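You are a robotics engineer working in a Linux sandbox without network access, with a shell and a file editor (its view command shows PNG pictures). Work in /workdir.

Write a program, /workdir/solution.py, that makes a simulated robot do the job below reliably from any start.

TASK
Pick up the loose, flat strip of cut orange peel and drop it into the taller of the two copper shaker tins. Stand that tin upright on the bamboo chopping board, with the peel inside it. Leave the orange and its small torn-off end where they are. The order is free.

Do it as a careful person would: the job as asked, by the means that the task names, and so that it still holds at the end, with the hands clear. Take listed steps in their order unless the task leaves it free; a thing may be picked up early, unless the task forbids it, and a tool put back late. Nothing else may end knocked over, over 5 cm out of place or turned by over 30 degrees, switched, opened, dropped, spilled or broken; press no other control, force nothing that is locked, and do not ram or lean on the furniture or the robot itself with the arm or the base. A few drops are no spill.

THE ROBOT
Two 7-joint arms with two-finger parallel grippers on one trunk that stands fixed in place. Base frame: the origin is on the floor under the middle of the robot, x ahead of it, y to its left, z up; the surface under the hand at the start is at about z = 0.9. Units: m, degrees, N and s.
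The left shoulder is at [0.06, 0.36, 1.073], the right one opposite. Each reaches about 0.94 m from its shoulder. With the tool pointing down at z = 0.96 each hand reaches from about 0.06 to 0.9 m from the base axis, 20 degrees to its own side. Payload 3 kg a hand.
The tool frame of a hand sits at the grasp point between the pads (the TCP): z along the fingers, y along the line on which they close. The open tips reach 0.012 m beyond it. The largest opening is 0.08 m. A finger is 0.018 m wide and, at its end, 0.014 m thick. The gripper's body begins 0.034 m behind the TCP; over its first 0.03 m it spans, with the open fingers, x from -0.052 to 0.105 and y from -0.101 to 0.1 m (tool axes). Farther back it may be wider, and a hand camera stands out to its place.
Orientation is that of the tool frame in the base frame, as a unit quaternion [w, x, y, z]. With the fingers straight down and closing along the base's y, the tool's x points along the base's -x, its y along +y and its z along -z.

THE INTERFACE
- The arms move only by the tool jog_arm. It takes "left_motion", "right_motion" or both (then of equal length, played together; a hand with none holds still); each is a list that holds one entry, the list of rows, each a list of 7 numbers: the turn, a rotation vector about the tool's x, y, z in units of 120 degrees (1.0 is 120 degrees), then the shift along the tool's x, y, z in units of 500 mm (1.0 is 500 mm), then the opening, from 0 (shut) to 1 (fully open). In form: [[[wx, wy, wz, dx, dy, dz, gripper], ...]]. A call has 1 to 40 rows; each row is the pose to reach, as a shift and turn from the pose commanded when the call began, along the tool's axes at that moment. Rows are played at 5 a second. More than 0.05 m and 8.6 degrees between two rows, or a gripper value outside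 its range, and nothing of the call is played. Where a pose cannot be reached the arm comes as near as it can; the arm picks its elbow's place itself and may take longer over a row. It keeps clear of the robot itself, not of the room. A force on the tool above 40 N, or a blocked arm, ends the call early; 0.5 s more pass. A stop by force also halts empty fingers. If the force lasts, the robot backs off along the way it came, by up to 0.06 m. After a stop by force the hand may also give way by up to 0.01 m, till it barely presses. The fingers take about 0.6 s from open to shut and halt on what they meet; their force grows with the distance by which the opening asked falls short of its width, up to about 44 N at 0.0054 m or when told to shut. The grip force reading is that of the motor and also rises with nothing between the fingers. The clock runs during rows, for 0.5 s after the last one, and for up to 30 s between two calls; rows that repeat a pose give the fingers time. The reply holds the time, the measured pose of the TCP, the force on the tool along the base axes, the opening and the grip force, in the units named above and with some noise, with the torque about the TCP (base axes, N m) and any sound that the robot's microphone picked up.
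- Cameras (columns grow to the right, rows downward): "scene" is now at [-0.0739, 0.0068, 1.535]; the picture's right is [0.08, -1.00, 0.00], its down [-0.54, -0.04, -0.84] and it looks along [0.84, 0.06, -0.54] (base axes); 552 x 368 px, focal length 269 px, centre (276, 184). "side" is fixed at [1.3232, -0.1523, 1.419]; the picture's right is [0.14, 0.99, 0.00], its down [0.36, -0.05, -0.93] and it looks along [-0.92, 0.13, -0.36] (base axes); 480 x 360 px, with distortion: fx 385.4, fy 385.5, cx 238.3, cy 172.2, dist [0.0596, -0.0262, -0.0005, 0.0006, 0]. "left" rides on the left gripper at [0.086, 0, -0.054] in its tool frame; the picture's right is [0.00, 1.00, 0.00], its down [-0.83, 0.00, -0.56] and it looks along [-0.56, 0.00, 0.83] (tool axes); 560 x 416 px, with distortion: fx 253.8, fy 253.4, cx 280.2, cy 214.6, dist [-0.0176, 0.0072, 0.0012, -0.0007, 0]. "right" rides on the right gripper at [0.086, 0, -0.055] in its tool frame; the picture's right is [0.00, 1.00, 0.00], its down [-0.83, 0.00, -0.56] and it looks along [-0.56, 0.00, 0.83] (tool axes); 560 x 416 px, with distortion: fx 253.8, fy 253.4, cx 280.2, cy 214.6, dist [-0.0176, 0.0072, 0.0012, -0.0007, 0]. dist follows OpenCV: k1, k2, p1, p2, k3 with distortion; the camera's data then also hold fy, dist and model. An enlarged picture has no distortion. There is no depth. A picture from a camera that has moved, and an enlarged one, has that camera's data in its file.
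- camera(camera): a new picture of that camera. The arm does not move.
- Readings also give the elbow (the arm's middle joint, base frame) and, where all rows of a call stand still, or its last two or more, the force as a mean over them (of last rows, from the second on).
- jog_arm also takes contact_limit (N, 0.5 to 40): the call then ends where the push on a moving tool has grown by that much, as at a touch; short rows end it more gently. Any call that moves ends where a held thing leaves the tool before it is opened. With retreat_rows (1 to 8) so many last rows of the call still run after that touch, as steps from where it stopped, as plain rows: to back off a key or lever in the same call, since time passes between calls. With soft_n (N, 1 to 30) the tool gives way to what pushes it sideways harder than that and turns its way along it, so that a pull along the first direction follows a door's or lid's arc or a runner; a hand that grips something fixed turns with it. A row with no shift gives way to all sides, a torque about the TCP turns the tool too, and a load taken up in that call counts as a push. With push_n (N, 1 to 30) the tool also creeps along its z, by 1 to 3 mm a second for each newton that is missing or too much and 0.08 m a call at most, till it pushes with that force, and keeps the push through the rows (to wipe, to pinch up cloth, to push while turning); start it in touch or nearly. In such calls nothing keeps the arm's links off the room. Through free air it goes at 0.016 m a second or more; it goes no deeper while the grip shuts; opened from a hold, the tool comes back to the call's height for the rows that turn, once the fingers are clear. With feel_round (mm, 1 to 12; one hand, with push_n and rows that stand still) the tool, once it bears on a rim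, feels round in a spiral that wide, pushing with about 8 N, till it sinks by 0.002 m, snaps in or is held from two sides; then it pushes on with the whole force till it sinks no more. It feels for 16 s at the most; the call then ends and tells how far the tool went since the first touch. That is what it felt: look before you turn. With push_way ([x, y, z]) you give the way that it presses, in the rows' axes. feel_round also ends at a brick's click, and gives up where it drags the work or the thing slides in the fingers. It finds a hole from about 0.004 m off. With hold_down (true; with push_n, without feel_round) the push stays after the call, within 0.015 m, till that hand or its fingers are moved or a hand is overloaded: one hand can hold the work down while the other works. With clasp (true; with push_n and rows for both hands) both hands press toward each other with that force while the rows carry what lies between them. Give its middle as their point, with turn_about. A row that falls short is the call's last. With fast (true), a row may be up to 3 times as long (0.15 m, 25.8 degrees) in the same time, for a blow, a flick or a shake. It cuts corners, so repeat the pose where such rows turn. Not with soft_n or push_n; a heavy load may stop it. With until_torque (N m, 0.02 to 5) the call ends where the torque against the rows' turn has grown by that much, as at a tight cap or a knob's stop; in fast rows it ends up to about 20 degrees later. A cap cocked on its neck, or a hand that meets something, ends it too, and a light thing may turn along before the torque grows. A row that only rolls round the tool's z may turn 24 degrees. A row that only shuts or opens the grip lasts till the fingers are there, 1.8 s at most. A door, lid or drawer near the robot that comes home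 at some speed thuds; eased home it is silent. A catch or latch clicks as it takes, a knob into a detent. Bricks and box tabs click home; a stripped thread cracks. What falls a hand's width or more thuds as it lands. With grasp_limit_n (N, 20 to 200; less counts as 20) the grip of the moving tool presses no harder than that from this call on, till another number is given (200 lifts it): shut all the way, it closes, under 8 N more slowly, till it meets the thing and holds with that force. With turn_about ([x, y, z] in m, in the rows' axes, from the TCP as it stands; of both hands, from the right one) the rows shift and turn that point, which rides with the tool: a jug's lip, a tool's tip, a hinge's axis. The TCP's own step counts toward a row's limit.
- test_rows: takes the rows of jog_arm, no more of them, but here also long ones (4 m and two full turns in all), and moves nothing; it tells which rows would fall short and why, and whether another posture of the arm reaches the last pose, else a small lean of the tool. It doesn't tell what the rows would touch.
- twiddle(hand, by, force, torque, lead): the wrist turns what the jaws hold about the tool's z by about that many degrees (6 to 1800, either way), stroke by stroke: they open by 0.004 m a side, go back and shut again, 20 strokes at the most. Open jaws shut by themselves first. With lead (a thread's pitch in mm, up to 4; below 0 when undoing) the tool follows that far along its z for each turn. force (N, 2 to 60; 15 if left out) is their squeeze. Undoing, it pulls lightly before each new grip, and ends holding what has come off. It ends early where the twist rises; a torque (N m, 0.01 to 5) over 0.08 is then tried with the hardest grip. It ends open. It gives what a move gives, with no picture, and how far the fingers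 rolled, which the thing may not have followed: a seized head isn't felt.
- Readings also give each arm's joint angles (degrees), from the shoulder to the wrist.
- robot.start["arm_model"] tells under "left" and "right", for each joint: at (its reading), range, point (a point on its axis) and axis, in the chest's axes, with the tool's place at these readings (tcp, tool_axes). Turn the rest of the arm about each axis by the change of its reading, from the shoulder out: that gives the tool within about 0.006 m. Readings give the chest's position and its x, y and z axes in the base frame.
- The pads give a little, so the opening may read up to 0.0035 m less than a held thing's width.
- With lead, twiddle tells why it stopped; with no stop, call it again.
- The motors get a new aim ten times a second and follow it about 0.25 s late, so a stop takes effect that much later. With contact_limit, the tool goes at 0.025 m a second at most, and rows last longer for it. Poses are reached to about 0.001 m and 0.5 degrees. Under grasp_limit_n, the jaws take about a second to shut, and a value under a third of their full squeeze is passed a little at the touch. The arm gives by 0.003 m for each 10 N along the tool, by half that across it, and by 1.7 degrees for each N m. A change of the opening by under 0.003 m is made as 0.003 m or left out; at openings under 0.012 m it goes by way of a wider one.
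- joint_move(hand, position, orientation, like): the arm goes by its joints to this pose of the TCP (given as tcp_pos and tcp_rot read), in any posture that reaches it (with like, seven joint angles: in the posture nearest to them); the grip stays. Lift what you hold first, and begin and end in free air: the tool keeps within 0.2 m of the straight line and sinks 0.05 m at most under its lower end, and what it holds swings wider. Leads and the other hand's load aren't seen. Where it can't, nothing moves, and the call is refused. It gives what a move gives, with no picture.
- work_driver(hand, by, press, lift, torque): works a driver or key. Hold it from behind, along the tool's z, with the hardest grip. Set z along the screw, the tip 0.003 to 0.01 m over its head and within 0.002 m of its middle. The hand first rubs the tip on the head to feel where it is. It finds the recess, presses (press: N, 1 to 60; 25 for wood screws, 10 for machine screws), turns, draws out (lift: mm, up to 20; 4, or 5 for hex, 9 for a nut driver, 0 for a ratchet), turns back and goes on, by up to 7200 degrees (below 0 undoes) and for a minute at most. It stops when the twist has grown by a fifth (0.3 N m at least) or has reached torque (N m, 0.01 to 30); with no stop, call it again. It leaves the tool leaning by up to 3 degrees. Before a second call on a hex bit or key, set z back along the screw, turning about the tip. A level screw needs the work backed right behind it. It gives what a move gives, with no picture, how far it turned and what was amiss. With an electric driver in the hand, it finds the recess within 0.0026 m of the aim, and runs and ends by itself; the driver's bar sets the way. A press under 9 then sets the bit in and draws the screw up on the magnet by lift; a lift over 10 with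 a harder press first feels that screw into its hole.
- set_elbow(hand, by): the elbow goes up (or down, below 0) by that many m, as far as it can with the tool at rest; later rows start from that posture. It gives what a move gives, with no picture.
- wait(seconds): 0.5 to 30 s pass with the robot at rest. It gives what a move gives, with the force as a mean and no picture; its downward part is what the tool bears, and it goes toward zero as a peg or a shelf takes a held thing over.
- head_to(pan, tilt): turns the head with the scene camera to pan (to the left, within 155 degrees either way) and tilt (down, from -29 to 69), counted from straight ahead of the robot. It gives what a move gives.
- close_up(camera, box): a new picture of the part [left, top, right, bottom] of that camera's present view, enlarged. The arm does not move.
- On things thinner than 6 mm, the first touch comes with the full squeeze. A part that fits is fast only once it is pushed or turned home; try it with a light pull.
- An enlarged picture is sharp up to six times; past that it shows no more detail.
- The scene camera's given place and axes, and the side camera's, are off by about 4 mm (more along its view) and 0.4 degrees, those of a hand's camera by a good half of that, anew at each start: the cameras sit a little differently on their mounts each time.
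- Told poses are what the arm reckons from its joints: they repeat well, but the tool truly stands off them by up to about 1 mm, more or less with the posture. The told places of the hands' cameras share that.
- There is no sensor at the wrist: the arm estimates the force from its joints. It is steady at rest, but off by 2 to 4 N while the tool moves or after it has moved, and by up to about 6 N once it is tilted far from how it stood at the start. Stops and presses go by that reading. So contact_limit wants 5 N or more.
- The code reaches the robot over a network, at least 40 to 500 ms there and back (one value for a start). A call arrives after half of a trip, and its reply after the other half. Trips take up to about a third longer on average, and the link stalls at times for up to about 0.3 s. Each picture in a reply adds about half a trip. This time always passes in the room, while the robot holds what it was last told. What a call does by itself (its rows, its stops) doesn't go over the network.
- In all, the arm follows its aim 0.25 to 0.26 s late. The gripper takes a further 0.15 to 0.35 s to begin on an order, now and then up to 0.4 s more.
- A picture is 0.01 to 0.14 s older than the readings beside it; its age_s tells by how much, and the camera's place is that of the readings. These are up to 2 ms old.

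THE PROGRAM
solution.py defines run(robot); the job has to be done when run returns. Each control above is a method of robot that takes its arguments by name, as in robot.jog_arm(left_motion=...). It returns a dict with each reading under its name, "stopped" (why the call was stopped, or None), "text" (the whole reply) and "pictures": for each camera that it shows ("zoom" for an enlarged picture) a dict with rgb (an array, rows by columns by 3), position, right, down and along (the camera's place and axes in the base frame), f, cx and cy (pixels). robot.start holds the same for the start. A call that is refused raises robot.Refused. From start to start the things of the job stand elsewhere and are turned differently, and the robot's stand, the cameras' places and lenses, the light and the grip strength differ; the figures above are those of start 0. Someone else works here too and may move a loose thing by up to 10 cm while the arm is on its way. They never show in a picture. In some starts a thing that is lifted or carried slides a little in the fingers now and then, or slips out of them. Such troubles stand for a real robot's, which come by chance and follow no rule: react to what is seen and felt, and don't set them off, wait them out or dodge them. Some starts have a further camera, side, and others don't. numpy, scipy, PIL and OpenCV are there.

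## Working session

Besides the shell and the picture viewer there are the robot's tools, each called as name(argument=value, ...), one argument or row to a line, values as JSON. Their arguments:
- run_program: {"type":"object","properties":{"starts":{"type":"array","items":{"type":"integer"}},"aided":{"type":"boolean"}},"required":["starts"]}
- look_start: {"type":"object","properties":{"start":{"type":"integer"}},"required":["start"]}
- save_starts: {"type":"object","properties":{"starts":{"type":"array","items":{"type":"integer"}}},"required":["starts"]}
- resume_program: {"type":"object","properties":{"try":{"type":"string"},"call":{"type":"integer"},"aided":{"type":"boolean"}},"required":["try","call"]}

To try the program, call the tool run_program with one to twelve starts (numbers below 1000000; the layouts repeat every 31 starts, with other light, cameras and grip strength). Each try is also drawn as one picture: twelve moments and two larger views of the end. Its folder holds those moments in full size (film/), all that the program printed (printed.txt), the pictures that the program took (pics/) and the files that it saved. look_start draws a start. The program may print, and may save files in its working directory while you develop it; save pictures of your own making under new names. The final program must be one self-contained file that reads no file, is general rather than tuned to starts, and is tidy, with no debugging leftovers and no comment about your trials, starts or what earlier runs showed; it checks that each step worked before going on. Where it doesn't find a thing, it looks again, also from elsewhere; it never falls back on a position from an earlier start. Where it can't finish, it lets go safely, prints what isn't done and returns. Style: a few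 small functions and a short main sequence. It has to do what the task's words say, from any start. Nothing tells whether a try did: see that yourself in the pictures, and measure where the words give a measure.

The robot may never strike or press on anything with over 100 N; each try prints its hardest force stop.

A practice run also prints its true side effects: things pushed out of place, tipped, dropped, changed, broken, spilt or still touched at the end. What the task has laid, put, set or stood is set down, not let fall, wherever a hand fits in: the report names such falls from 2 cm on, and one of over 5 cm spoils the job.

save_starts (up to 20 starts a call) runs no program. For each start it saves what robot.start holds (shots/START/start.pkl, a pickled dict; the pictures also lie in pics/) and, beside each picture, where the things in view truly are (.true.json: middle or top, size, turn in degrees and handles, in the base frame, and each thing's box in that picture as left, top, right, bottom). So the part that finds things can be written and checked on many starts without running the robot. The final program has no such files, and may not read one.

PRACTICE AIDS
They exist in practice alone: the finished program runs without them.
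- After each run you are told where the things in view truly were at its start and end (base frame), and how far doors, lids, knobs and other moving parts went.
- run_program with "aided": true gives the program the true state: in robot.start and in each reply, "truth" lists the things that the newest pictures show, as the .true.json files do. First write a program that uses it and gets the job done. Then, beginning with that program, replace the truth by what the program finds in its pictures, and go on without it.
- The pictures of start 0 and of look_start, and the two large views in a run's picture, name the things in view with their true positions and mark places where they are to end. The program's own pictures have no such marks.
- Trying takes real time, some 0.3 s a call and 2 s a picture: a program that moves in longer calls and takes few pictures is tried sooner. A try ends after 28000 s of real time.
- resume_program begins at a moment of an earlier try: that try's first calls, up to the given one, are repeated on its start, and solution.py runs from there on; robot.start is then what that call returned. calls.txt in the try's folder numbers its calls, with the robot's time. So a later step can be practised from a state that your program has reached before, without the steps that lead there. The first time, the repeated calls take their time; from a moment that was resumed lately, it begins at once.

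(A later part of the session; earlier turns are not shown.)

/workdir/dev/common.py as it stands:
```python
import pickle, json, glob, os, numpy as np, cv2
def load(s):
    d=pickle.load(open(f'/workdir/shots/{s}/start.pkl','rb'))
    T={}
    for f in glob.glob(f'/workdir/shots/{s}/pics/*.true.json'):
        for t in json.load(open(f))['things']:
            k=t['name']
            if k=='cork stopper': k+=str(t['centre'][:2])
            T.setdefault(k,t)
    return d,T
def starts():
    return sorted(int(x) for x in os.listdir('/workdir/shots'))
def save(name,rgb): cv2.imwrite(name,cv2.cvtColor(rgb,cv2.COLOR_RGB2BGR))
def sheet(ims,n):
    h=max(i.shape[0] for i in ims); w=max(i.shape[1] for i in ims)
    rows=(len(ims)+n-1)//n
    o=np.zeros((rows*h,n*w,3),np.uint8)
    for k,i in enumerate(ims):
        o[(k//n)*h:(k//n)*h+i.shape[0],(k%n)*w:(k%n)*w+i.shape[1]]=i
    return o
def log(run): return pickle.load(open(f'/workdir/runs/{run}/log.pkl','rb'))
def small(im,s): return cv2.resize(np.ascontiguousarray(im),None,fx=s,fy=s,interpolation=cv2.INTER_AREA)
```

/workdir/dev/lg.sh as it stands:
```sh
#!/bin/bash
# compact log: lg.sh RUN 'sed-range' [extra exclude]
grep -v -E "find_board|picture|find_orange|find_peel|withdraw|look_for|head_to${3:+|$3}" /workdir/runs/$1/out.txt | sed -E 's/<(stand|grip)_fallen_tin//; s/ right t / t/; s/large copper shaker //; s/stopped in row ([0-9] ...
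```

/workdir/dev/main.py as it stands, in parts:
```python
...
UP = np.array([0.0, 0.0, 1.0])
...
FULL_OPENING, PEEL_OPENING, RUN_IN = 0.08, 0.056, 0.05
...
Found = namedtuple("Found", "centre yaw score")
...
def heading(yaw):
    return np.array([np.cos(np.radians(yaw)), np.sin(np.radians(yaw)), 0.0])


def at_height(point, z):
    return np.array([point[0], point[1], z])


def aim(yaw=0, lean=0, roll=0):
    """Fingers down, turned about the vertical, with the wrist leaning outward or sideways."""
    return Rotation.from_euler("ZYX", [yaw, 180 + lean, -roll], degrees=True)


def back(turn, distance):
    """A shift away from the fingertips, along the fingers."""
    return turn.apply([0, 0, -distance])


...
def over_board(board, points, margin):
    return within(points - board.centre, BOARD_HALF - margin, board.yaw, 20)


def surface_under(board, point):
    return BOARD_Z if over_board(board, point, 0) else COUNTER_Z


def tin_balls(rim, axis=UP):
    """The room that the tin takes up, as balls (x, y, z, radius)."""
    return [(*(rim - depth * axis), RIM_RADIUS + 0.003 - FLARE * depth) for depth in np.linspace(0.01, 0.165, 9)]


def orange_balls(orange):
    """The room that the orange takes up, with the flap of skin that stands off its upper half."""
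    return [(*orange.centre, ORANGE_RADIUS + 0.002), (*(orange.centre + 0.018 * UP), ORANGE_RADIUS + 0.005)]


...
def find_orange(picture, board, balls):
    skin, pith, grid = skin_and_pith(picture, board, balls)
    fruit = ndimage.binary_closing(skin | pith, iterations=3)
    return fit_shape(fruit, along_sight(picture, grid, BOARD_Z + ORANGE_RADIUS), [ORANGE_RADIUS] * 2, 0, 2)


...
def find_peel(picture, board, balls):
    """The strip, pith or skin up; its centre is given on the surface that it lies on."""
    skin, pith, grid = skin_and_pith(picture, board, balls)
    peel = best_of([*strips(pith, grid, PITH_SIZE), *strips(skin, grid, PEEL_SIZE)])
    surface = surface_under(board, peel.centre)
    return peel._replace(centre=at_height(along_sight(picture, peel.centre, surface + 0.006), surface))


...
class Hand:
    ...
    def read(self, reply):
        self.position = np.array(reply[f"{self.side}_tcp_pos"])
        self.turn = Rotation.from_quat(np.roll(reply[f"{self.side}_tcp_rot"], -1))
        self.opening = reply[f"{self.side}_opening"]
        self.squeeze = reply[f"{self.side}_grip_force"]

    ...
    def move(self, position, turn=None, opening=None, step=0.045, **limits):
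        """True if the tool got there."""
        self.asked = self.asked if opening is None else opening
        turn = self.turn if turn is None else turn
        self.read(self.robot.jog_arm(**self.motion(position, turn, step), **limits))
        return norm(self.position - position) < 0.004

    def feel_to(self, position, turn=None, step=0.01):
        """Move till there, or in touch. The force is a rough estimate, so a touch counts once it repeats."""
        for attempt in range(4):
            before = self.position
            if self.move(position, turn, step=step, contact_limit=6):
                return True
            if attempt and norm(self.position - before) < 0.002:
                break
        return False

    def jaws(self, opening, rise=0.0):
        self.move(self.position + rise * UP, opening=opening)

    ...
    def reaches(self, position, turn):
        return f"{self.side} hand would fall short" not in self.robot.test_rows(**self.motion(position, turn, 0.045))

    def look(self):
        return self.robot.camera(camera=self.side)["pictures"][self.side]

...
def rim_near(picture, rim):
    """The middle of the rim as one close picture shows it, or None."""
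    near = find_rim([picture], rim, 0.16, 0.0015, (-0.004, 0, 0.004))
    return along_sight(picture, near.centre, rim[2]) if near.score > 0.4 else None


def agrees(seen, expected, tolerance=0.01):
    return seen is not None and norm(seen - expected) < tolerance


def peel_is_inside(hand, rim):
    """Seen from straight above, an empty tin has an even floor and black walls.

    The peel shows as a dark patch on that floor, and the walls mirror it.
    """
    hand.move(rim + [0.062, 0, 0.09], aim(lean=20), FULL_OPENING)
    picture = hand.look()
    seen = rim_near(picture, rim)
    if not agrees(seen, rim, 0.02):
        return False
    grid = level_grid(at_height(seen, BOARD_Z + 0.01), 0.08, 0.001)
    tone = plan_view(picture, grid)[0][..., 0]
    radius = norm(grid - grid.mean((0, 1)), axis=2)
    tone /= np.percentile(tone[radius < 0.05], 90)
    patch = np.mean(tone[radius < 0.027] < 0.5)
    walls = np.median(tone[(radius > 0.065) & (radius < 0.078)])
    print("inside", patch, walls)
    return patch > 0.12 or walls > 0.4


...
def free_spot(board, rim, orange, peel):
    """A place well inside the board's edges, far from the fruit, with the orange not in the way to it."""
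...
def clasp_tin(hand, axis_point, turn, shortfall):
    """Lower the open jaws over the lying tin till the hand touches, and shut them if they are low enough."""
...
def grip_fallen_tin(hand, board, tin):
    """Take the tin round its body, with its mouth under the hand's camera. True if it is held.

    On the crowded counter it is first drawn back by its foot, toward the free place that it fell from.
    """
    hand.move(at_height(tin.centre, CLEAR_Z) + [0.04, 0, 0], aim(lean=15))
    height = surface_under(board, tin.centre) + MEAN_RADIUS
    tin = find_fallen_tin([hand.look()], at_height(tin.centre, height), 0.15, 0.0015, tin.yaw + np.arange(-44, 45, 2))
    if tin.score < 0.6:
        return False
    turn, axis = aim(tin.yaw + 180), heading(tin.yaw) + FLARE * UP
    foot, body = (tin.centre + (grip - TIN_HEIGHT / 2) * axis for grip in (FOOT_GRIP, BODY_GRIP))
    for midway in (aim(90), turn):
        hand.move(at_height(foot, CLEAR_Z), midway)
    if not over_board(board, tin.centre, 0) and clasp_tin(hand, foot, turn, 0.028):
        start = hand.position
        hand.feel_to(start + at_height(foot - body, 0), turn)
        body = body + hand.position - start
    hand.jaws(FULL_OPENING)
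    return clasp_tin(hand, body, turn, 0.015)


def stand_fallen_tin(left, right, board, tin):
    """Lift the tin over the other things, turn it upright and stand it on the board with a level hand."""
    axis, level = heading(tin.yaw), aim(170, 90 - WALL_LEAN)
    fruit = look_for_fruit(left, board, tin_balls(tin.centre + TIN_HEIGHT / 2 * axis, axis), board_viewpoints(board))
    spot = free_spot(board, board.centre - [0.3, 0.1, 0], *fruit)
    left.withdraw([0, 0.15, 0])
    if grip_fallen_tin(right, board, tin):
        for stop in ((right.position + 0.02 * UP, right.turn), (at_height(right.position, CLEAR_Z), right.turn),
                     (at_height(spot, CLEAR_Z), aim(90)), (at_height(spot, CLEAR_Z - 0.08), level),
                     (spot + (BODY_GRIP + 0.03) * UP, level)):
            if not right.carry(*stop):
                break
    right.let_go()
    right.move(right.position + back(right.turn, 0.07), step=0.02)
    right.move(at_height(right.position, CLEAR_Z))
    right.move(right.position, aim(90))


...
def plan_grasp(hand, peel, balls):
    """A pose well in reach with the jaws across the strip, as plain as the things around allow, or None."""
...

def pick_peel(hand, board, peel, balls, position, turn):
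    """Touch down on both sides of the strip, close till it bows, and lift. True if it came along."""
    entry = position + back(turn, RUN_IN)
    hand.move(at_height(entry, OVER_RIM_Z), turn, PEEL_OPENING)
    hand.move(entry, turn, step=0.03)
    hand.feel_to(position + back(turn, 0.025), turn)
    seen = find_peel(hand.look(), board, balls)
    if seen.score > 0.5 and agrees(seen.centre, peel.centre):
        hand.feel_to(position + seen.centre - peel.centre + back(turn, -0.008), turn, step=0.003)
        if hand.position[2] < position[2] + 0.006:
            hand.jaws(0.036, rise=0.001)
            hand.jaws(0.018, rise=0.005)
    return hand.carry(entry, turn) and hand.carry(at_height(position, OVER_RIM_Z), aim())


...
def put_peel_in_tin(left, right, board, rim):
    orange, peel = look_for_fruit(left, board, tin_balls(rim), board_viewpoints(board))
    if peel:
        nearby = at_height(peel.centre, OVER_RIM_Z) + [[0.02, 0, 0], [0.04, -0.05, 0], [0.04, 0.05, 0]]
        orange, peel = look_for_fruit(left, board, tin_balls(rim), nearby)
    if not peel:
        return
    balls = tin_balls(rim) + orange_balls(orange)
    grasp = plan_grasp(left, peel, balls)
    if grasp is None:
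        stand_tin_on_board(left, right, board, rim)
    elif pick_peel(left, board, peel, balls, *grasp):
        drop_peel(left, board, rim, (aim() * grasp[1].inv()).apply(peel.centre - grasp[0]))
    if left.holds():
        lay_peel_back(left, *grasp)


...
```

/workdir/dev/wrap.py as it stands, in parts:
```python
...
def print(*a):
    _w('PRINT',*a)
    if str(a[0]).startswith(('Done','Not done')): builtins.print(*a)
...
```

View /workdir/dev/s.png

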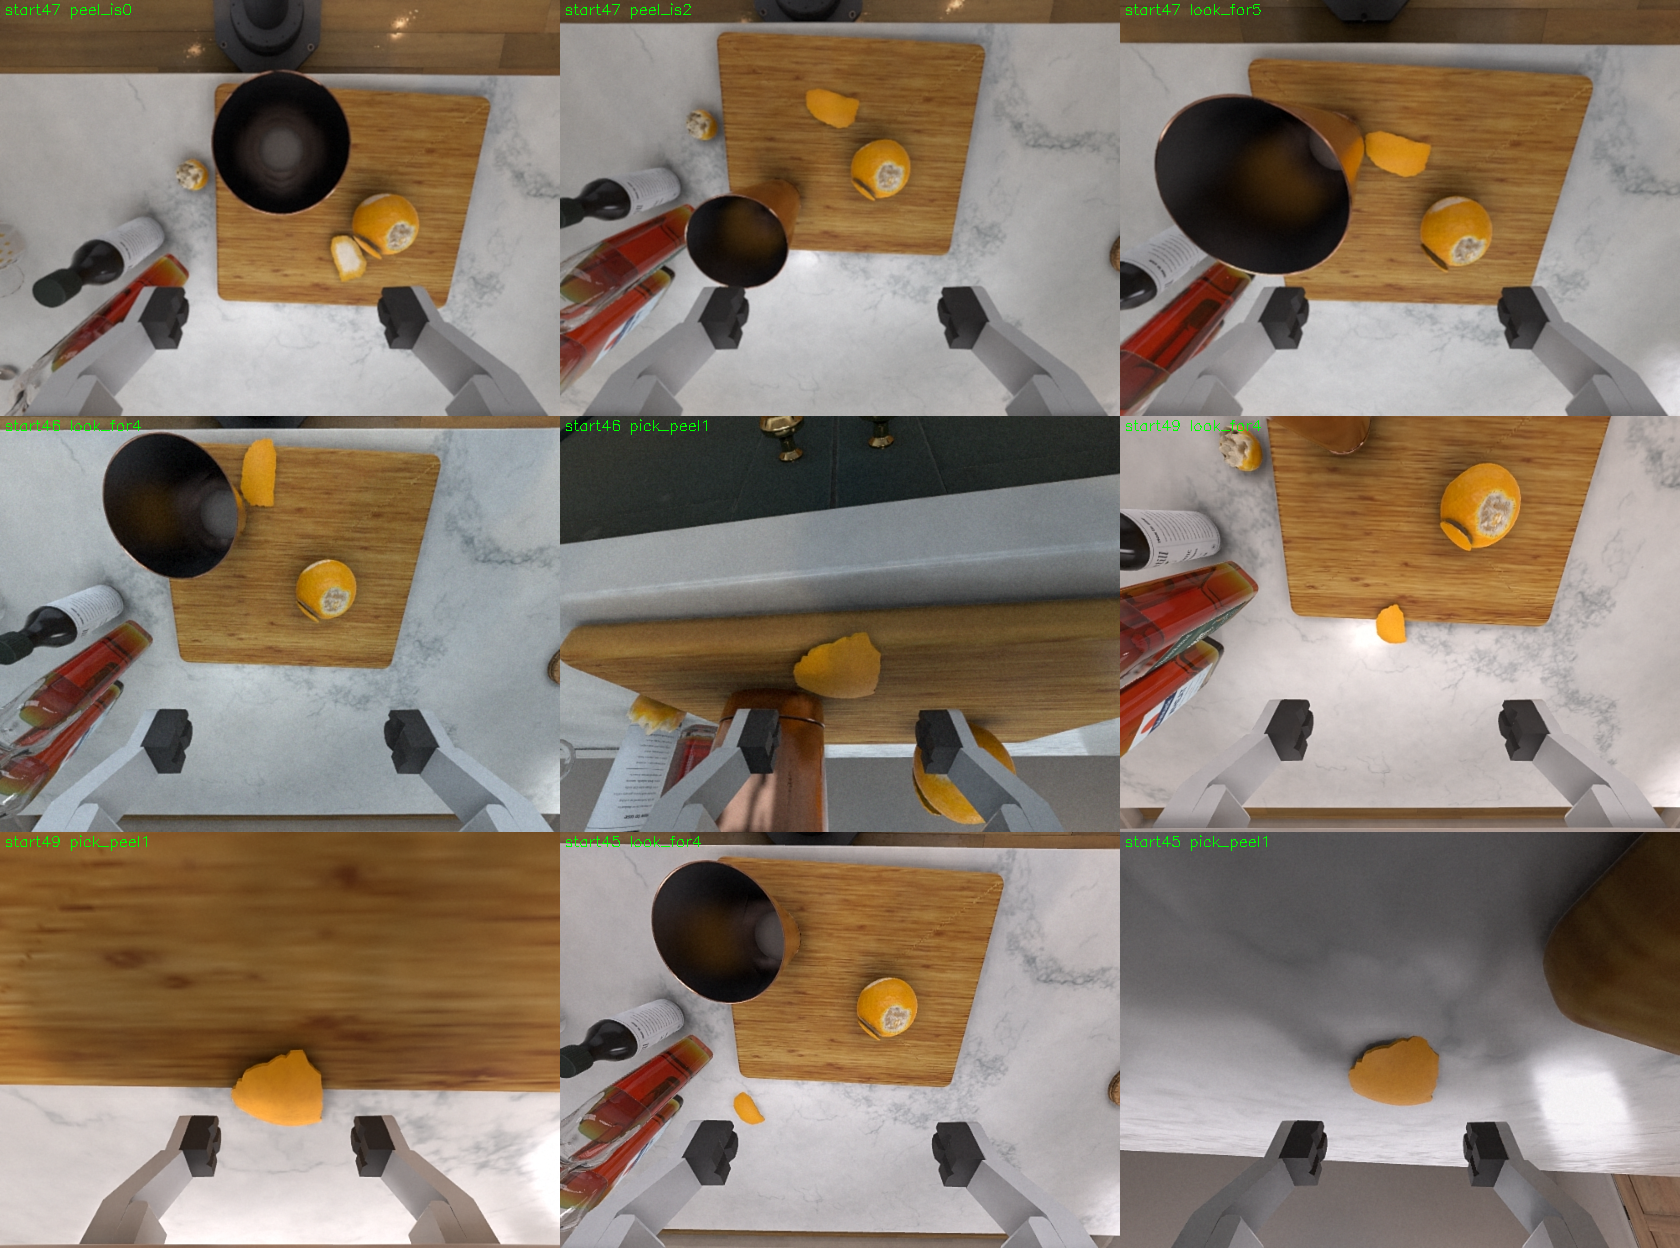

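```bash
cd /workdir; grep -E "peel_is_inside left" runs/034_start47/out.txt | cut -c1-260; grep -E "TRUTH gilt|clasp_tin" runs/034_start47/out.txt | cut -c1-100 | head -14; python - <<'EOF'
p='dev/main.py'; s=open(p).read()
def rep(a,b,n=1):
    global s
    assert s.count(a)==n,(a,s.count(a))
    s=s.replace(a,b)
rep('''    hand.move(rim + [0.062, 0, 0.09], aim(lean=20), FULL_OPENING)
    picture = hand.look()
    seen = rim_near(picture, rim)
    if not agrees(seen, rim, 0.02):
        return False
''','''    poses = [(rim + 0.062 * heading(yaw) + 0.09 * UP, aim(yaw, 20)) for yaw in (0, 60, 100)]
    hand.move(*next((pose for pose in poses if hand.reaches(*pose)), poses[-1]))
    picture = hand.look()
    seen = rim_near(picture, rim)
    if not agrees(seen, at_height(picture["position"], rim[2]), 0.018):
        return False
''')
rep('''def pick_peel(hand, board, peel, balls, position, turn):''','''def pick_peel(hand, position, turn):''')
rep('''    hand.move(entry, turn, step=0.03)
    hand.feel_to(position + back(turn, 0.025), turn)
    seen = find_peel(hand.look(), board, balls)
    if seen.score > 0.5 and agrees(seen.centre, peel.centre):
        hand.feel_to(position + seen.centre - peel.centre + back(turn, -0.008), turn, step=0.003)
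        if hand.position[2] < position[2] + 0.006:
            hand.jaws(0.036, rise=0.001)
            hand.jaws(0.018, rise=0.005)
    return''','''    if not hand.feel_to(entry, turn):
        return False
    hand.feel_to(position + back(turn, -0.008), turn, step=0.003)
    if hand.position[2] < position[2] + 0.008:
        hand.jaws(0.036, rise=0.001)
        hand.jaws(0.018, rise=0.005)
    return''')
rep("pick_peel(left, board, peel, balls, *grasp)","pick_peel(left, *grasp)")
rep('''    balls = tin_balls(rim) + orange_balls(orange)
    grasp = plan_grasp(left, peel, balls)
''','''    grasp = plan_grasp(left, peel, tin_balls(rim) + orange_balls(orange))
''')
rep('''    On the crowded counter it is first drawn back by its foot, toward the free place that it fell from.
''','''    If it points into the crowded part of the counter, it is first drawn out by its foot.
''')
rep('''    if not over_board(board, tin.centre, 0) and clasp_tin(hand, foot, turn, 0.028):''',
'''    points_away = axis @ (before(board) - tin.centre) < 0 and not over_board(board, tin.centre, 0)
    if points_away and clasp_tin(hand, foot, turn, 0.028):''')
rep("free_spot(board, board.centre - [0.3, 0.1, 0], *fruit)","free_spot(board, before(board), *fruit)")
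rep('''def surface_under(''','''def before(board):
    """A point in the free room between the board and the robot."""
    return board.centre - [0.3, 0.1, 0]


def surface_under(''')
rep('''            before = self.position
''','''            start = self.position
''')
rep("norm(self.position - before) < 0.002","norm(self.position - start) < 0.002")
open(p,'w').write(s)
EOF
cat dev/main.py dev/wrap.py > solution.py; for s in 45 46 47 49; do echo $s $(grep -n -E "^[0-9]+ drop_peel" runs/034_start$s/out.txt | head -2 | cut -c1-50); done; grep -E "^[0-9]+ (drop_peel|test_rows)" runs/034_start46/out.txt | head -12 | cut -c1-60; sed -n 38,48p runs/034_start46/calls.txt
```

```text
56 peel_is_inside left t 132.2 [0.6142, 0.0552, 1.1836] F [-1.2, 0.3, 0.6] o 0.08 0.1  
81 peel_is_inside left t 167.4 [0.613, 0.0545, 1.1839] F [-0.6, 1.2, -0.6] o 0.08 0.0  
108 peel_is_inside left t 216.4 [0.6641, 0.1343, 1.2228] F [1.2, -0.8, -0.8] o 0.08 0.2   left hand out of reach, approached as far as the arm can: row 7 (row 7: the arm is stretched; short by 0.038 m and 1.0 degrees)
28 clasp_tin<grip_fallen_tin right t 53.7 [0.5385, -0.3178, 1.0322] F [0.7, 0.1, 0.4] o 0.08 0.0  
29 clasp_tin<grip_fallen_tin right t 56.2 [0.5387, -0.3182, 0.9924] F [1.9, 1.2, 0.8] o 0.08 0.1  
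30 clasp_tin<grip_fallen_tin right t 63.0 [0.5393, -0.3183, 0.931] F [0.1, -2.0, 0.5] o 0.08 0.2  st
31 clasp_tin<grip_fallen_tin right t 64.5 [0.5393, -0.3181, 0.9306] F [0.4, -1.3, 0.9] o 0.08 0.0  s
32 clasp_tin<grip_fallen_tin right t 66.2 [0.5386, -0.3189, 0.9318] F [-0.2, 0.3, -0.6] o 0.0637 44.
      TRUTH gilt rocks glass [0.535, -0.45, 0.946] -> [0.535, -0.461, 0.946] 0
      TRUTH gilt glass mug [0.686, -0.344, 0.946] -> [0.701, -0.363, 0.946] 0
35 clasp_tin<grip_fallen_tin right t 73.0 [0.5481, -0.3676, 1.0369] F [0.0, 0.1, 1.4] o 0.0797 0.1  
36 clasp_tin<grip_fallen_tin right t 76.5 [0.5396, -0.3179, 0.9954] F [0.3, -1.0, -0.2] o 0.0797 0.1
37 clasp_tin<grip_fallen_tin right t 82.7 [0.539, -0.3171, 0.9399] F [-0.2, -1.1, 0.2] o 0.0797 0.1 
38 clasp_tin<grip_fallen_tin right t 84.1 [0.5389, -0.3168, 0.9399] F [-0.7, 0.3, -0.2] o 0.0797 0.0
39 clasp_tin<grip_fallen_tin right t 85.8 [0.5384, -0.3169, 0.9411] F [-0.2, 0.4, -0.7] o 0.0731 44.
45 100:60 drop_peel<put_peel_in_tin left t 99.6 [0.58 102:61 drop_peel<put_peel_in_tin left t 101.3 [0.5
46 99:60 drop_peel<put_peel_in_tin left t 118.8 [0.59 101:61 drop_peel<put_peel_in_tin left t 120.6 [0.5
47 123:74 drop_peel<put_peel_in_tin left t 156.6 [0.6 125:75 drop_peel<put_peel_in_tin left t 158.5 [0.6
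49 75:47 drop_peel<put_peel_in_tin left t 88.2 [0.671 77:48 drop_peel<put_peel_in_tin left t 90.1 [0.671
48 test_rows plan_grasp<put_peel_in_tin []
49 test_rows plan_grasp<put_peel_in_tin []
60 drop_peel<put_peel_in_tin left t 118.8 [0.5906, 0.0635, 1
61 drop_peel<put_peel_in_tin left t 120.6 [0.5909, 0.0637, 1
73 test_rows plan_grasp<put_peel_in_tin []
74 test_rows plan_grasp<put_peel_in_tin []
92 test_rows plan_grasp<put_peel_in_tin []
93 test_rows plan_grasp<put_peel_in_tin []
111 test_rows plan_grasp<put_peel_in_tin []
112 test_rows plan_grasp<put_peel_in_tin []
130 test_rows plan_grasp<put_peel_in_tin []
131 test_rows plan_grasp<put_peel_in_tin []
38 79.7 s jog_arm
39 80.0 s camera
40 80.4 s camera
41 81.0 s camera
42 86.1 s jog_arm
43 86.5 s camera
44 88.1 s jog_arm
45 88.4 s camera
46 90.7 s jog_arm
47 91.0 s camera
48 91.7 s test_rows
```

resume_program(
  try="034_start47",
  call=75,
  aided=true,
)

```text
start 47: the program ran to its end; ended at 276 s after 69 calls; force stops 0; side effects: none; picture: runs/035_start47/film.png
truly, at the start (base frame, m): orange peel middle [0.701, 0.151, 0.923]; large copper shaker tin middle [0.526, -0.169, 0.988], turned -28.0 degrees; chopping board top [0.628, 0.142, 0.918], turned 88.0 degrees; cork stopper middle [0.75, -0.139, 1.158], turned 129.0 degrees; bitters cap middle [0.67, -0.146, 1.062], turned 112.0 degrees; bitters bottle middle [0.67, -0.146, 0.984], turned 112.0 degrees; cork stopper middle [0.854, -0.209, 1.158], turned 142.0 degrees; torn orange end middle [0.582, -0.067, 0.917], turned 90.0 degrees
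truly, at the end (base frame, m): orange peel middle [0.699, 0.043, 0.936]; large copper shaker tin middle [0.694, 0.04, 1.007], turned -129.0 degrees; chopping board top [0.628, 0.142, 0.918], turned 88.0 degrees; cork stopper middle [0.75, -0.139, 1.158], turned 129.0 degrees; bitters cap middle [0.67, -0.146, 1.062], turned 112.0 degrees; part-peeled orange middle [0.641, 0.187, 0.955], turned 90.0 degrees; half-lifted orange peel middle [0.668, 0.163, 0.968], turned 90.0 degrees; cork stopper middle [0.854, -0.209, 1.158], turned 142.0 degrees; bamboo chopping board middle [0.628, 0.142, 0.909], turned 88.0 degrees; bitters bottle middle [0.67, -0.146, 0.984], turned 112.0 degrees; gilt rocks glass middle [0.534, -0.462, 0.946], turned 108.0 degrees; syrup pump middle [0.588, 0.65, 1.08], slid to -0.0 (shut 0.0, open 0.013); rye whiskey bottle middle [0.75, -0.139, 1.029], turned 129.0 degrees; gilt glass mug middle [0.701, -0.363, 0.946], turned 41.0 degrees; tall copper jigger middle [0.65, -0.515, 0.961], turned 90.0 degrees
truly, parts that move: syrup pump slides from 0 (shut) to 13 (open) mm: -0 at the start, -0 to -0 on the way, -0 at the end; top bar-end unit drawer slides from 0 (shut) to 475 (open) mm: 0 at the start, 0 to 0 on the way, 0 at the end
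Done: the tall tin stands on the board with the peel inside it.
```

resume_program(
  try="034_start46",
  call=61,
  aided=true,
)

```text
start 46: the program ran to its end; ended at 191 s after 39 calls; force stops 0; side effects: none; picture: runs/036_start46/film.png
truly, at the start (base frame, m): orange peel middle [0.651, 0.102, 0.923]; large copper shaker tin middle [0.454, -0.298, 0.988], turned 57.0 degrees; chopping board top [0.578, 0.093, 0.918], turned 88.0 degrees; cork stopper middle [0.7, -0.189, 1.158], turned 129.0 degrees; bitters cap middle [0.62, -0.195, 1.062], turned 112.0 degrees; cork stopper middle [0.804, -0.258, 1.158], turned 142.0 degrees; tall copper jigger middle [0.6, -0.565, 0.961], turned 90.0 degrees; gilt rocks glass middle [0.485, -0.5, 0.946], turned 110.0 degrees; gilt glass mug middle [0.637, -0.394, 0.946], turned 18.0 degrees; small copper shaker tin middle [0.475, -0.615, 0.964], turned 90.0 degrees; black muddler middle [0.59, -0.675, 1.004], turned 90.0 degrees; bitters bottle middle [0.62, -0.195, 0.984], turned 112.0 degrees; half-lifted orange peel middle [0.618, 0.113, 0.968], turned 90.0 degrees; part-peeled orange middle [0.591, 0.138, 0.955], turned 90.0 degrees; rye whiskey bottle middle [0.7, -0.189, 1.029], turned 129.0 degrees; wheat whiskey bottle middle [0.804, -0.258, 1.029], turned 142.0 degrees
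truly, at the end (base frame, m): orange peel middle [0.506, 0.016, 0.947]; large copper shaker tin middle [0.499, 0.002, 1.007], turned 58.0 degrees; chopping board top [0.578, 0.093, 0.918], turned 88.0 degrees; cork stopper middle [0.7, -0.189, 1.158], turned 129.0 degrees; bitters cap middle [0.62, -0.195, 1.062], turned 112.0 degrees; cork stopper middle [0.804, -0.258, 1.158], turned 142.0 degrees; part-peeled orange middle [0.591, 0.138, 0.955], turned 90.0 degrees; half-lifted orange peel middle [0.618, 0.113, 0.968], turned 90.0 degrees; syrup pump middle [0.538, 0.6, 1.08], slid to -0.0 (shut 0.0, open 0.013); bitters bottle middle [0.62, -0.195, 0.984], turned 112.0 degrees; rye whiskey bottle middle [0.7, -0.189, 1.029], turned 129.0 degrees; bamboo chopping board middle [0.578, 0.093, 0.909], turned 88.0 degrees; gilt glass mug middle [0.637, -0.394, 0.946], turned 18.0 degrees; wheat whiskey bottle middle [0.804, -0.258, 1.029], turned 142.0 degrees; gilt rocks glass middle [0.485, -0.5, 0.946], turned 110.0 degrees
truly, parts that move: syrup pump slides from 0 (shut) to 13 (open) mm: -0 at the start, -0 to -0 on the way, -0 at the end
Done: the tall tin stands on the board with the peel inside it.
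```

resume_program(
  try="034_start49",
  call=48,
  aided=true,
)

```text
start 49: the program ran to its end; ended at 168 s after 44 calls; force stops 0; side effects: none; picture: runs/037_start49/film.png
truly, at the start (base frame, m): orange peel middle [0.701, 0.201, 0.923]; large copper shaker tin middle [0.558, -0.132, 0.988], turned 77.0 degrees; chopping board top [0.628, 0.192, 0.918], turned 88.0 degrees; bitters cap middle [0.67, -0.096, 1.062], turned 112.0 degrees; cork stopper middle [0.75, -0.089, 1.158], turned 129.0 degrees; bitters bottle middle [0.67, -0.096, 0.984], turned 112.0 degrees; half-lifted orange peel middle [0.668, 0.213, 0.968], turned 90.0 degrees; part-peeled orange middle [0.641, 0.237, 0.955], turned 90.0 degrees; cork stopper middle [0.854, -0.159, 1.158], turned 142.0 degrees; torn orange end middle [0.582, -0.017, 0.917], turned 90.0 degrees; rye whiskey bottle middle [0.75, -0.089, 1.029], turned 129.0 degrees
truly, at the end (base frame, m): orange peel middle [0.672, 0.11, 0.935]; large copper shaker tin middle [0.675, 0.112, 1.007], turned 79.0 degrees; chopping board top [0.628, 0.192, 0.918], turned 88.0 degrees; part-peeled orange middle [0.641, 0.237, 0.955], turned 90.0 degrees; half-lifted orange peel middle [0.668, 0.213, 0.968], turned 90.0 degrees; cork stopper middle [0.75, -0.089, 1.158], turned 129.0 degrees; bitters cap middle [0.67, -0.096, 1.062], turned 112.0 degrees; bamboo chopping board middle [0.628, 0.192, 0.909], turned 88.0 degrees; cork stopper middle [0.854, -0.159, 1.158], turned 142.0 degrees; gilt rocks glass middle [0.535, -0.4, 0.946], turned 110.0 degrees; tall copper jigger middle [0.65, -0.465, 0.961], turned 90.0 degrees; small copper shaker tin middle [0.525, -0.515, 0.964], turned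 90.0 degrees; gilt glass mug middle [0.686, -0.294, 0.946], turned 18.0 degrees; bitters bottle middle [0.67, -0.096, 0.984], turned 112.0 degrees
truly, parts that move: syrup pump slides from 0 (shut) to 13 (open) mm: -0 at the start, -0 to -0 on the way, -0 at the end
Done: the tall tin stands on the board with the peel inside it.
```

resume_program(
  try="034_start45",
  call=61,
  aided=true,
)

```text
start 45: the program ran to its end; ended at 465 s after 260 calls; force stops 0; side effects: none; picture: runs/038_start45/film.png
truly, at the start (base frame, m): orange peel middle [0.651, 0.151, 0.923]; large copper shaker tin middle [0.477, -0.183, 0.988], turned -114.0 degrees; chopping board top [0.578, 0.142, 0.918], turned 88.0 degrees; cork stopper middle [0.7, -0.139, 1.158], turned 129.0 degrees; bitters cap middle [0.62, -0.146, 1.062], turned 112.0 degrees; half-lifted orange peel middle [0.618, 0.163, 0.968], turned 90.0 degrees; part-peeled orange middle [0.591, 0.187, 0.955], turned 90.0 degrees; cork stopper middle [0.804, -0.209, 1.158], turned 142.0 degrees; bitters bottle middle [0.62, -0.146, 0.984], turned 112.0 degrees; bamboo chopping board middle [0.578, 0.142, 0.909], turned 88.0 degrees; rye whiskey bottle middle [0.7, -0.139, 1.029], turned 129.0 degrees; torn orange end middle [0.532, -0.067, 0.917], turned 90.0 degrees
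truly, at the end (base frame, m): orange peel middle [0.806, -0.046, 0.904]; large copper shaker tin middle [0.514, 0.054, 1.007], turned -104.0 degrees; chopping board top [0.578, 0.142, 0.918], turned 88.0 degrees; cork stopper middle [0.703, -0.155, 1.158], turned 134.0 degrees; bitters cap middle [0.62, -0.145, 1.062], turned 112.0 degrees; part-peeled orange middle [0.591, 0.187, 0.955], turned 90.0 degrees; half-lifted orange peel middle [0.618, 0.163, 0.968], turned 90.0 degrees; cork stopper middle [0.808, -0.213, 1.158], turned 141.0 degrees; bamboo chopping board middle [0.578, 0.142, 0.909], turned 88.0 degrees; bitters bottle middle [0.62, -0.145, 0.984], turned 112.0 degrees; rye whiskey bottle middle [0.703, -0.155, 1.029], turned 134.0 degrees; gilt glass mug middle [0.636, -0.344, 0.946], turned 18.0 degrees; gilt rocks glass middle [0.485, -0.45, 0.946], turned 110.0 degrees; tall copper jigger middle [0.6, -0.515, 0.961], turned 90.0 degrees
Not done: the peel is not seen in the tin (the tries are used up).
```

```bash
cd /workdir; ls runs | tail -5; wc -l dev/main.py; for r in 037_start49 038_start45; do echo == $r; W=135 dev/lg.sh $r 1,36p 'find_rim|test_rows'; done
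```

```text
034_start49
035_start47
036_start46
037_start49
038_start45
582 dev/main.py
== 037_start49
8 peel_is_inside left t 102.2 [0.6174, 0.0972, 1.183] F [-1.2, 0.9, 1.3] o 0.0799 0.0 
PRINT inside 0.0 0.09601165
 plan_grasp [0.791 0.1451 0.914 ] [-1. 0. 0.] 0.036
16 pick_peel<put_peel_in_tin left t 110.8 [0.7515, 0.1527, 1.1571] F [-1.3, 0.3, 1.2] o 0.0562 0.2 left hand out of reach, approached a
17 pick_peel<put_peel_in_tin left t 120.3 [0.791, 0.145, 0.9647] F [0.1, -0.6, 1.2] o 0.0562 0.0 
18 pick_peel<put_peel_in_tin left t 126.5 [0.7914, 0.145, 0.9125] F [0.2, 0.4, 2.7] o 0.0562 0.0 STOP27 changed
19 pick_peel<put_peel_in_tin left t 128.0 [0.7912, 0.1448, 0.9125] F [-1.1, -0.9, 2.0] o 0.0562 0.4 STOP3 changed 
 TRUTH orange peel [0.795, 0.144, 0.915] -> [0.797, 0.146, 0.919] 
20 pick_peel<put_peel_in_tin left t 129.8 [0.7914, 0.1446, 0.9134] F [-0.8, -0.8, 0.6] o 0.0364 0.6 
 TRUTH orange peel [0.797, 0.146, 0.919] -> [0.8, 0.146, 0.93] 
21 pick_peel<put_peel_in_tin left t 131.2 [0.791, 0.1449, 0.9183] F [0.5, 0.5, 0.4] o 0.0166 1.8 
 TRUTH orange peel [0.8, 0.146, 0.93] -> [0.8, 0.146, 0.975] 
22 pick_peel<put_peel_in_tin left t 132.7 [0.791, 0.145, 0.9638] F [-0.6, -1.1, -1.2] o 0.0166 1.3 
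 TRUTH orange peel [0.8, 0.146, 0.975] -> [0.799, 0.146, 1.128] 
23 pick_peel<put_peel_in_tin left t 135.1 [0.7904, 0.1451, 1.117] F [-0.5, 0.3, 1.6] o 0.0166 1.4 left hand out of reach, approached as
 TRUTH orange peel [0.799, 0.146, 1.128] -> [0.797, 0.147, 1.135] 
24 pick_peel<put_peel_in_tin left t 136.4 [0.7885, 0.1461, 1.1231] F [-0.7, -0.6, 1.0] o 0.0166 2.0 left hand out of reach, approached 
 TRUTH orange peel [0.797, 0.147, 1.135] -> [0.796, 0.147, 1.138] 
25 pick_peel<put_peel_in_tin left t 137.6 [0.7873, 0.1457, 1.1263] F [-0.1, 0.6, 0.6] o 0.0166 1.7 left hand out of reach, approached a
 TRUTH orange peel [0.796, 0.147, 1.138] -> [0.564, 0.098, 1.15] 
 TRUTH tin [0.557, 0.094, 1.007] -> [0.67, 0.111, 1.008] 3
26 drop_peel<put_peel_in_tin left t 140.9 [0.5554, 0.0972, 1.1386] F [-0.5, 0.6, 0.8] o 0.0166 1.7 
 TRUTH tin [0.67, 0.111, 1.008] -> [0.672, 0.112, 1.007] 2
 TRUTH orange peel [0.564, 0.098, 1.15] -> [0.679, 0.115, 1.151] 
 TRUTH tin [0.672, 0.112, 1.007] -> [0.675, 0.112, 1.007] 0
28 drop_peel<put_peel_in_tin left t 143.4 [0.6703, 0.1138, 1.1391] F [-1.9, -0.4, 0.5] o 0.0166 1.6 
 TRUTH orange peel [0.679, 0.115, 1.151] -> [0.682, 0.114, 1.106] 
30 drop_peel<put_peel_in_tin left t 146.8 [0.6733, 0.113, 1.0938] F [-1.5, 0.6, 2.0] o 0.0166 2.0 
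 TRUTH orange peel [0.682, 0.114, 1.106] -> [0.675, 0.112, 0.97] 
32 drop_peel<put_peel_in_tin left t 149.2 [0.6733, 0.1132, 1.0942] F [-1.1, 0.1, 1.6] o 0.0454 0.1 
 TRUTH orange peel [0.675, 0.112, 0.97] -> [0.672, 0.11, 0.935] 
41 peel_is_inside left t 162.9 [0.7071, 0.1689, 1.1849] F [-1.8, 0.4, 1.5] o 0.0799 0.1 
PRINT inside 0.9269785745518146 0.9508313
PRINT Done: the tall tin stands on the board with the peel inside it.
== 038_start45
8 peel_is_inside left t 111.4 [0.566, 0.0361, 1.1831] F [-1.6, -2.3, -1.4] o 0.08 0.1 
PRINT inside 0.0 0.08899668
 plan_grasp [ 0.8003 -0.0493 0.914 ] [ 20. -25. 0.] 0.1064
22 pick_peel<put_peel_in_tin left t 120.1 [0.7489, -0.0264, 1.1503] F [-1.4, -0.3, -0.2] o 0.056 0.0 left hand out of reach, approached
23 pick_peel<put_peel_in_tin left t 127.8 [0.7752, -0.0489, 0.9982] F [0.3, 0.2, 0.3] o 0.056 0.0 STOP23 changed
24 pick_peel<put_peel_in_tin left t 129.1 [0.7753, -0.0492, 0.9968] F [-0.3, 0.2, 0.2] o 0.056 0.1 STOP2 changed 
32 peel_is_inside left t 140.7 [0.5675, 0.0364, 1.184] F [-0.1, -1.9, -1.1] o 0.08 0.0 
PRINT inside 0.0 0.07898167
 plan_grasp [ 0.8009 -0.0488 0.914 ] [ 19. -25. 0.] 0.1048
46 pick_peel<put_peel_in_tin left t 149.1 [0.7563, -0.03, 1.149] F [-2.3, 0.3, 1.1] o 0.056 0.1 left hand out of reach, approached as f
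 TRUTH rye whiskey bottle [0.701, -0.141, 1.029] -> [0.701, -0.144, 1.029] 0
47 pick_peel<put_peel_in_tin left t 158.2 [0.7803, -0.0529, 0.9632] F [-1.4, 4.2, 2.0] o 0.056 0.0 STOP29 changed
48 pick_peel<put_peel_in_tin left t 159.4 [0.7807, -0.0529, 0.9635] F [-0.6, -0.2, 0.5] o 0.056 0.0 STOP3 changed 
56 peel_is_inside left t 171.4 [0.567, 0.0369, 1.1841] F [-1.6, -1.3, -1.5] o 0.08 0.0 
PRINT inside 0.0 0.08598959
 plan_grasp [ 0.8004 -0.0489 0.914 ] [ 19. -25. -0.] 0.1059
70 pick_peel<put_peel_in_tin left t 181.1 [0.755, -0.0301, 1.1494] F [-0.6, 0.0, 0.7] o 0.056 0.1 left hand out of reach, approached as
71 pick_peel<put_peel_in_tin left t 189.5 [0.7786, -0.0531, 0.9789] F [-1.4, 0.1, -0.8] o 0.056 0.0 STOP26 changed
72 pick_peel<put_peel_in_tin left t 190.6 [0.7784, -0.0534, 0.9773] F [-0.4, 0.5, -0.4] o 0.056 0.1 STOP2 changed 
80 peel_is_inside left t 202.7 [0.565, 0.0359, 1.1852] F [-1.2, -1.9, 0.3] o 0.08 0.0 
PRINT inside 0.0 0.08436992
 plan_grasp [ 0.8004 -0.049 0.914 ] [ 19. -25. -0.] 0.1059
94 pick_peel<put_peel_in_tin left t 211.7 [0.7554, -0.0314, 1.148] F [-0.1, 0.8, 0.0] o 0.056 0.0 left hand out of reach, approached as
95 pick_peel<put_peel_in_tin left t 220.7 [0.7805, -0.0537, 0.9672] F [-0.7, -0.1, -0.2] o 0.056 0.0 STOP28 changed
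 TRUTH rye whiskey bottle [0.702, -0.147, 1.029] -> [0.701, -0.149, 1.029] 0
96 pick_peel<put_peel_in_tin left t 222.1 [0.7801, -0.0546, 0.9656] F [1.0, 1.1, 2.0] o 0.056 0.0 STOP3 changed 
104 peel_is_inside left t 234.1 [0.5648, 0.0367, 1.1846] F [-0.6, -2.2, -0.4] o 0.08 0.0 
PRINT inside 0.0 0.08698753
 plan_grasp [ 0.8006 -0.0493 0.914 ] [ 19. -25. -0.] 0.1058
118 pick_peel<put_peel_in_tin left t 242.3 [0.7556, -0.0313, 1.1475] F [-1.2, -0.3, -0.2] o 0.056 0.1 left hand out of reach, approache
119 pick_peel<put_peel_in_tin left t 251.5 [0.7807, -0.0552, 0.9636] F [-1.1, 0.1, 0.2] o 0.056 0.2 STOP29 changed
120 pick_peel<put_peel_in_tin left t 253.0 [0.7807, -0.0554, 0.9614] F [-0.3, 1.6, -0.3] o 0.056 0.0 STOP3 changed 
 TRUTH rye whiskey bottle [0.701, -0.149, 1.029] -> [0.699, -0.15, 1.029] 1
121 pick_peel<put_peel_in_tin left t 255.0 [0.781, -0.0555, 0.9606] F [-1.3, 2.9, 0.8] o 0.056 0.0 STOP6 changed the left wrist leant o
122 pick_peel<put_peel_in_tin left t 256.8 [0.7811, -0.0557, 0.9589] F [-2.0, 3.1, 0.7] o 0.056 0.1 STOP6 changed the left wrist leant 
123 pick_peel<put_peel_in_tin left t 258.0 [0.7808, -0.0557, 0.959] F [-1.6, 3.4, -1.3] o 0.056 0.0 
```

```bash
cd /workdir/dev; cat > t15.py <<'EOF'
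from common import *
import main as m, glob, re
res=[]
for f in sorted(glob.glob('/workdir/runs/0[13]*/log.pkl')):
    run=f.split('/')[-2]
    try: L=log(run)
    except Exception as e: continue
    if not L or int(run[:3])<14: continue
    for e in L:
        T=e['truth']; 
        if e['cam']!='left' or 'orange peel' not in T: continue
        tin=[t for n,t in T.items() if n.startswith('large')]
        if not tin or 'chopping board' not in T: continue
        c=np.array(tin[0]['centre']); p=np.array(T['orange peel']['centre'])
        if not (np.linalg.norm((p-c)[:2])<0.035 and p[2]<0.97 and abs(c[2]-1.007)<0.003): continue
        if not e['tag'].startswith(('survey','peel_is')): continue
        b=T['chopping board']; bc=np.array(b.get('top',b.get('centre'))); bc[2]=m.BOARD_Z
        board=m.Found(bc,-2,1); balls=m.tin_balls(m.at_height(c,m.BOARD_Z+m.TIN_HEIGHT))
        o=m.find_orange(e['pic'],board,balls); pe=m.find_peel(e['pic'],board,balls+m.orange_balls(o))
        res.append((round(float(pe.score),2),run,e['tag'][:8],np.round(pe.centre-bc,3).tolist(),round(float(o.score),2)))
print(len(res)); [print(r) for r in sorted(res,reverse=True)[:10]]
EOF
python t15.py
```

```text
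84
(0.3, '030_start32', 'survey', [-0.219, 0.193, -0.018], 0.67)
(0.23, '017_start28', 'survey', [-0.22, 0.237, -0.018], 0.65)
(0.21, '014_start18', 'survey', [0.105, -0.263, -0.018], 0.73)
(0.19, '014_start16', 'peel_is_', [0.105, -0.259, -0.018], 0.65)
(0.18, '017_start24', 'survey', [0.105, -0.257, -0.018], 0.72)
(0.17, '037_start49', 'survey', [0.104, -0.258, -0.018], 0.73)
(0.17, '017_start22', 'survey', [-0.143, -0.099, 0.0], 0.67)
(0.16, '014_start13', 'peel_is_', [0.1, -0.255, -0.018], 0.56)
(0.15, '014_start14', 'peel_is_', [0.101, -0.263, -0.018], 0.58)
(0.15, '014_start10', 'survey', [0.114, -0.267, -0.018], 0.72)
```

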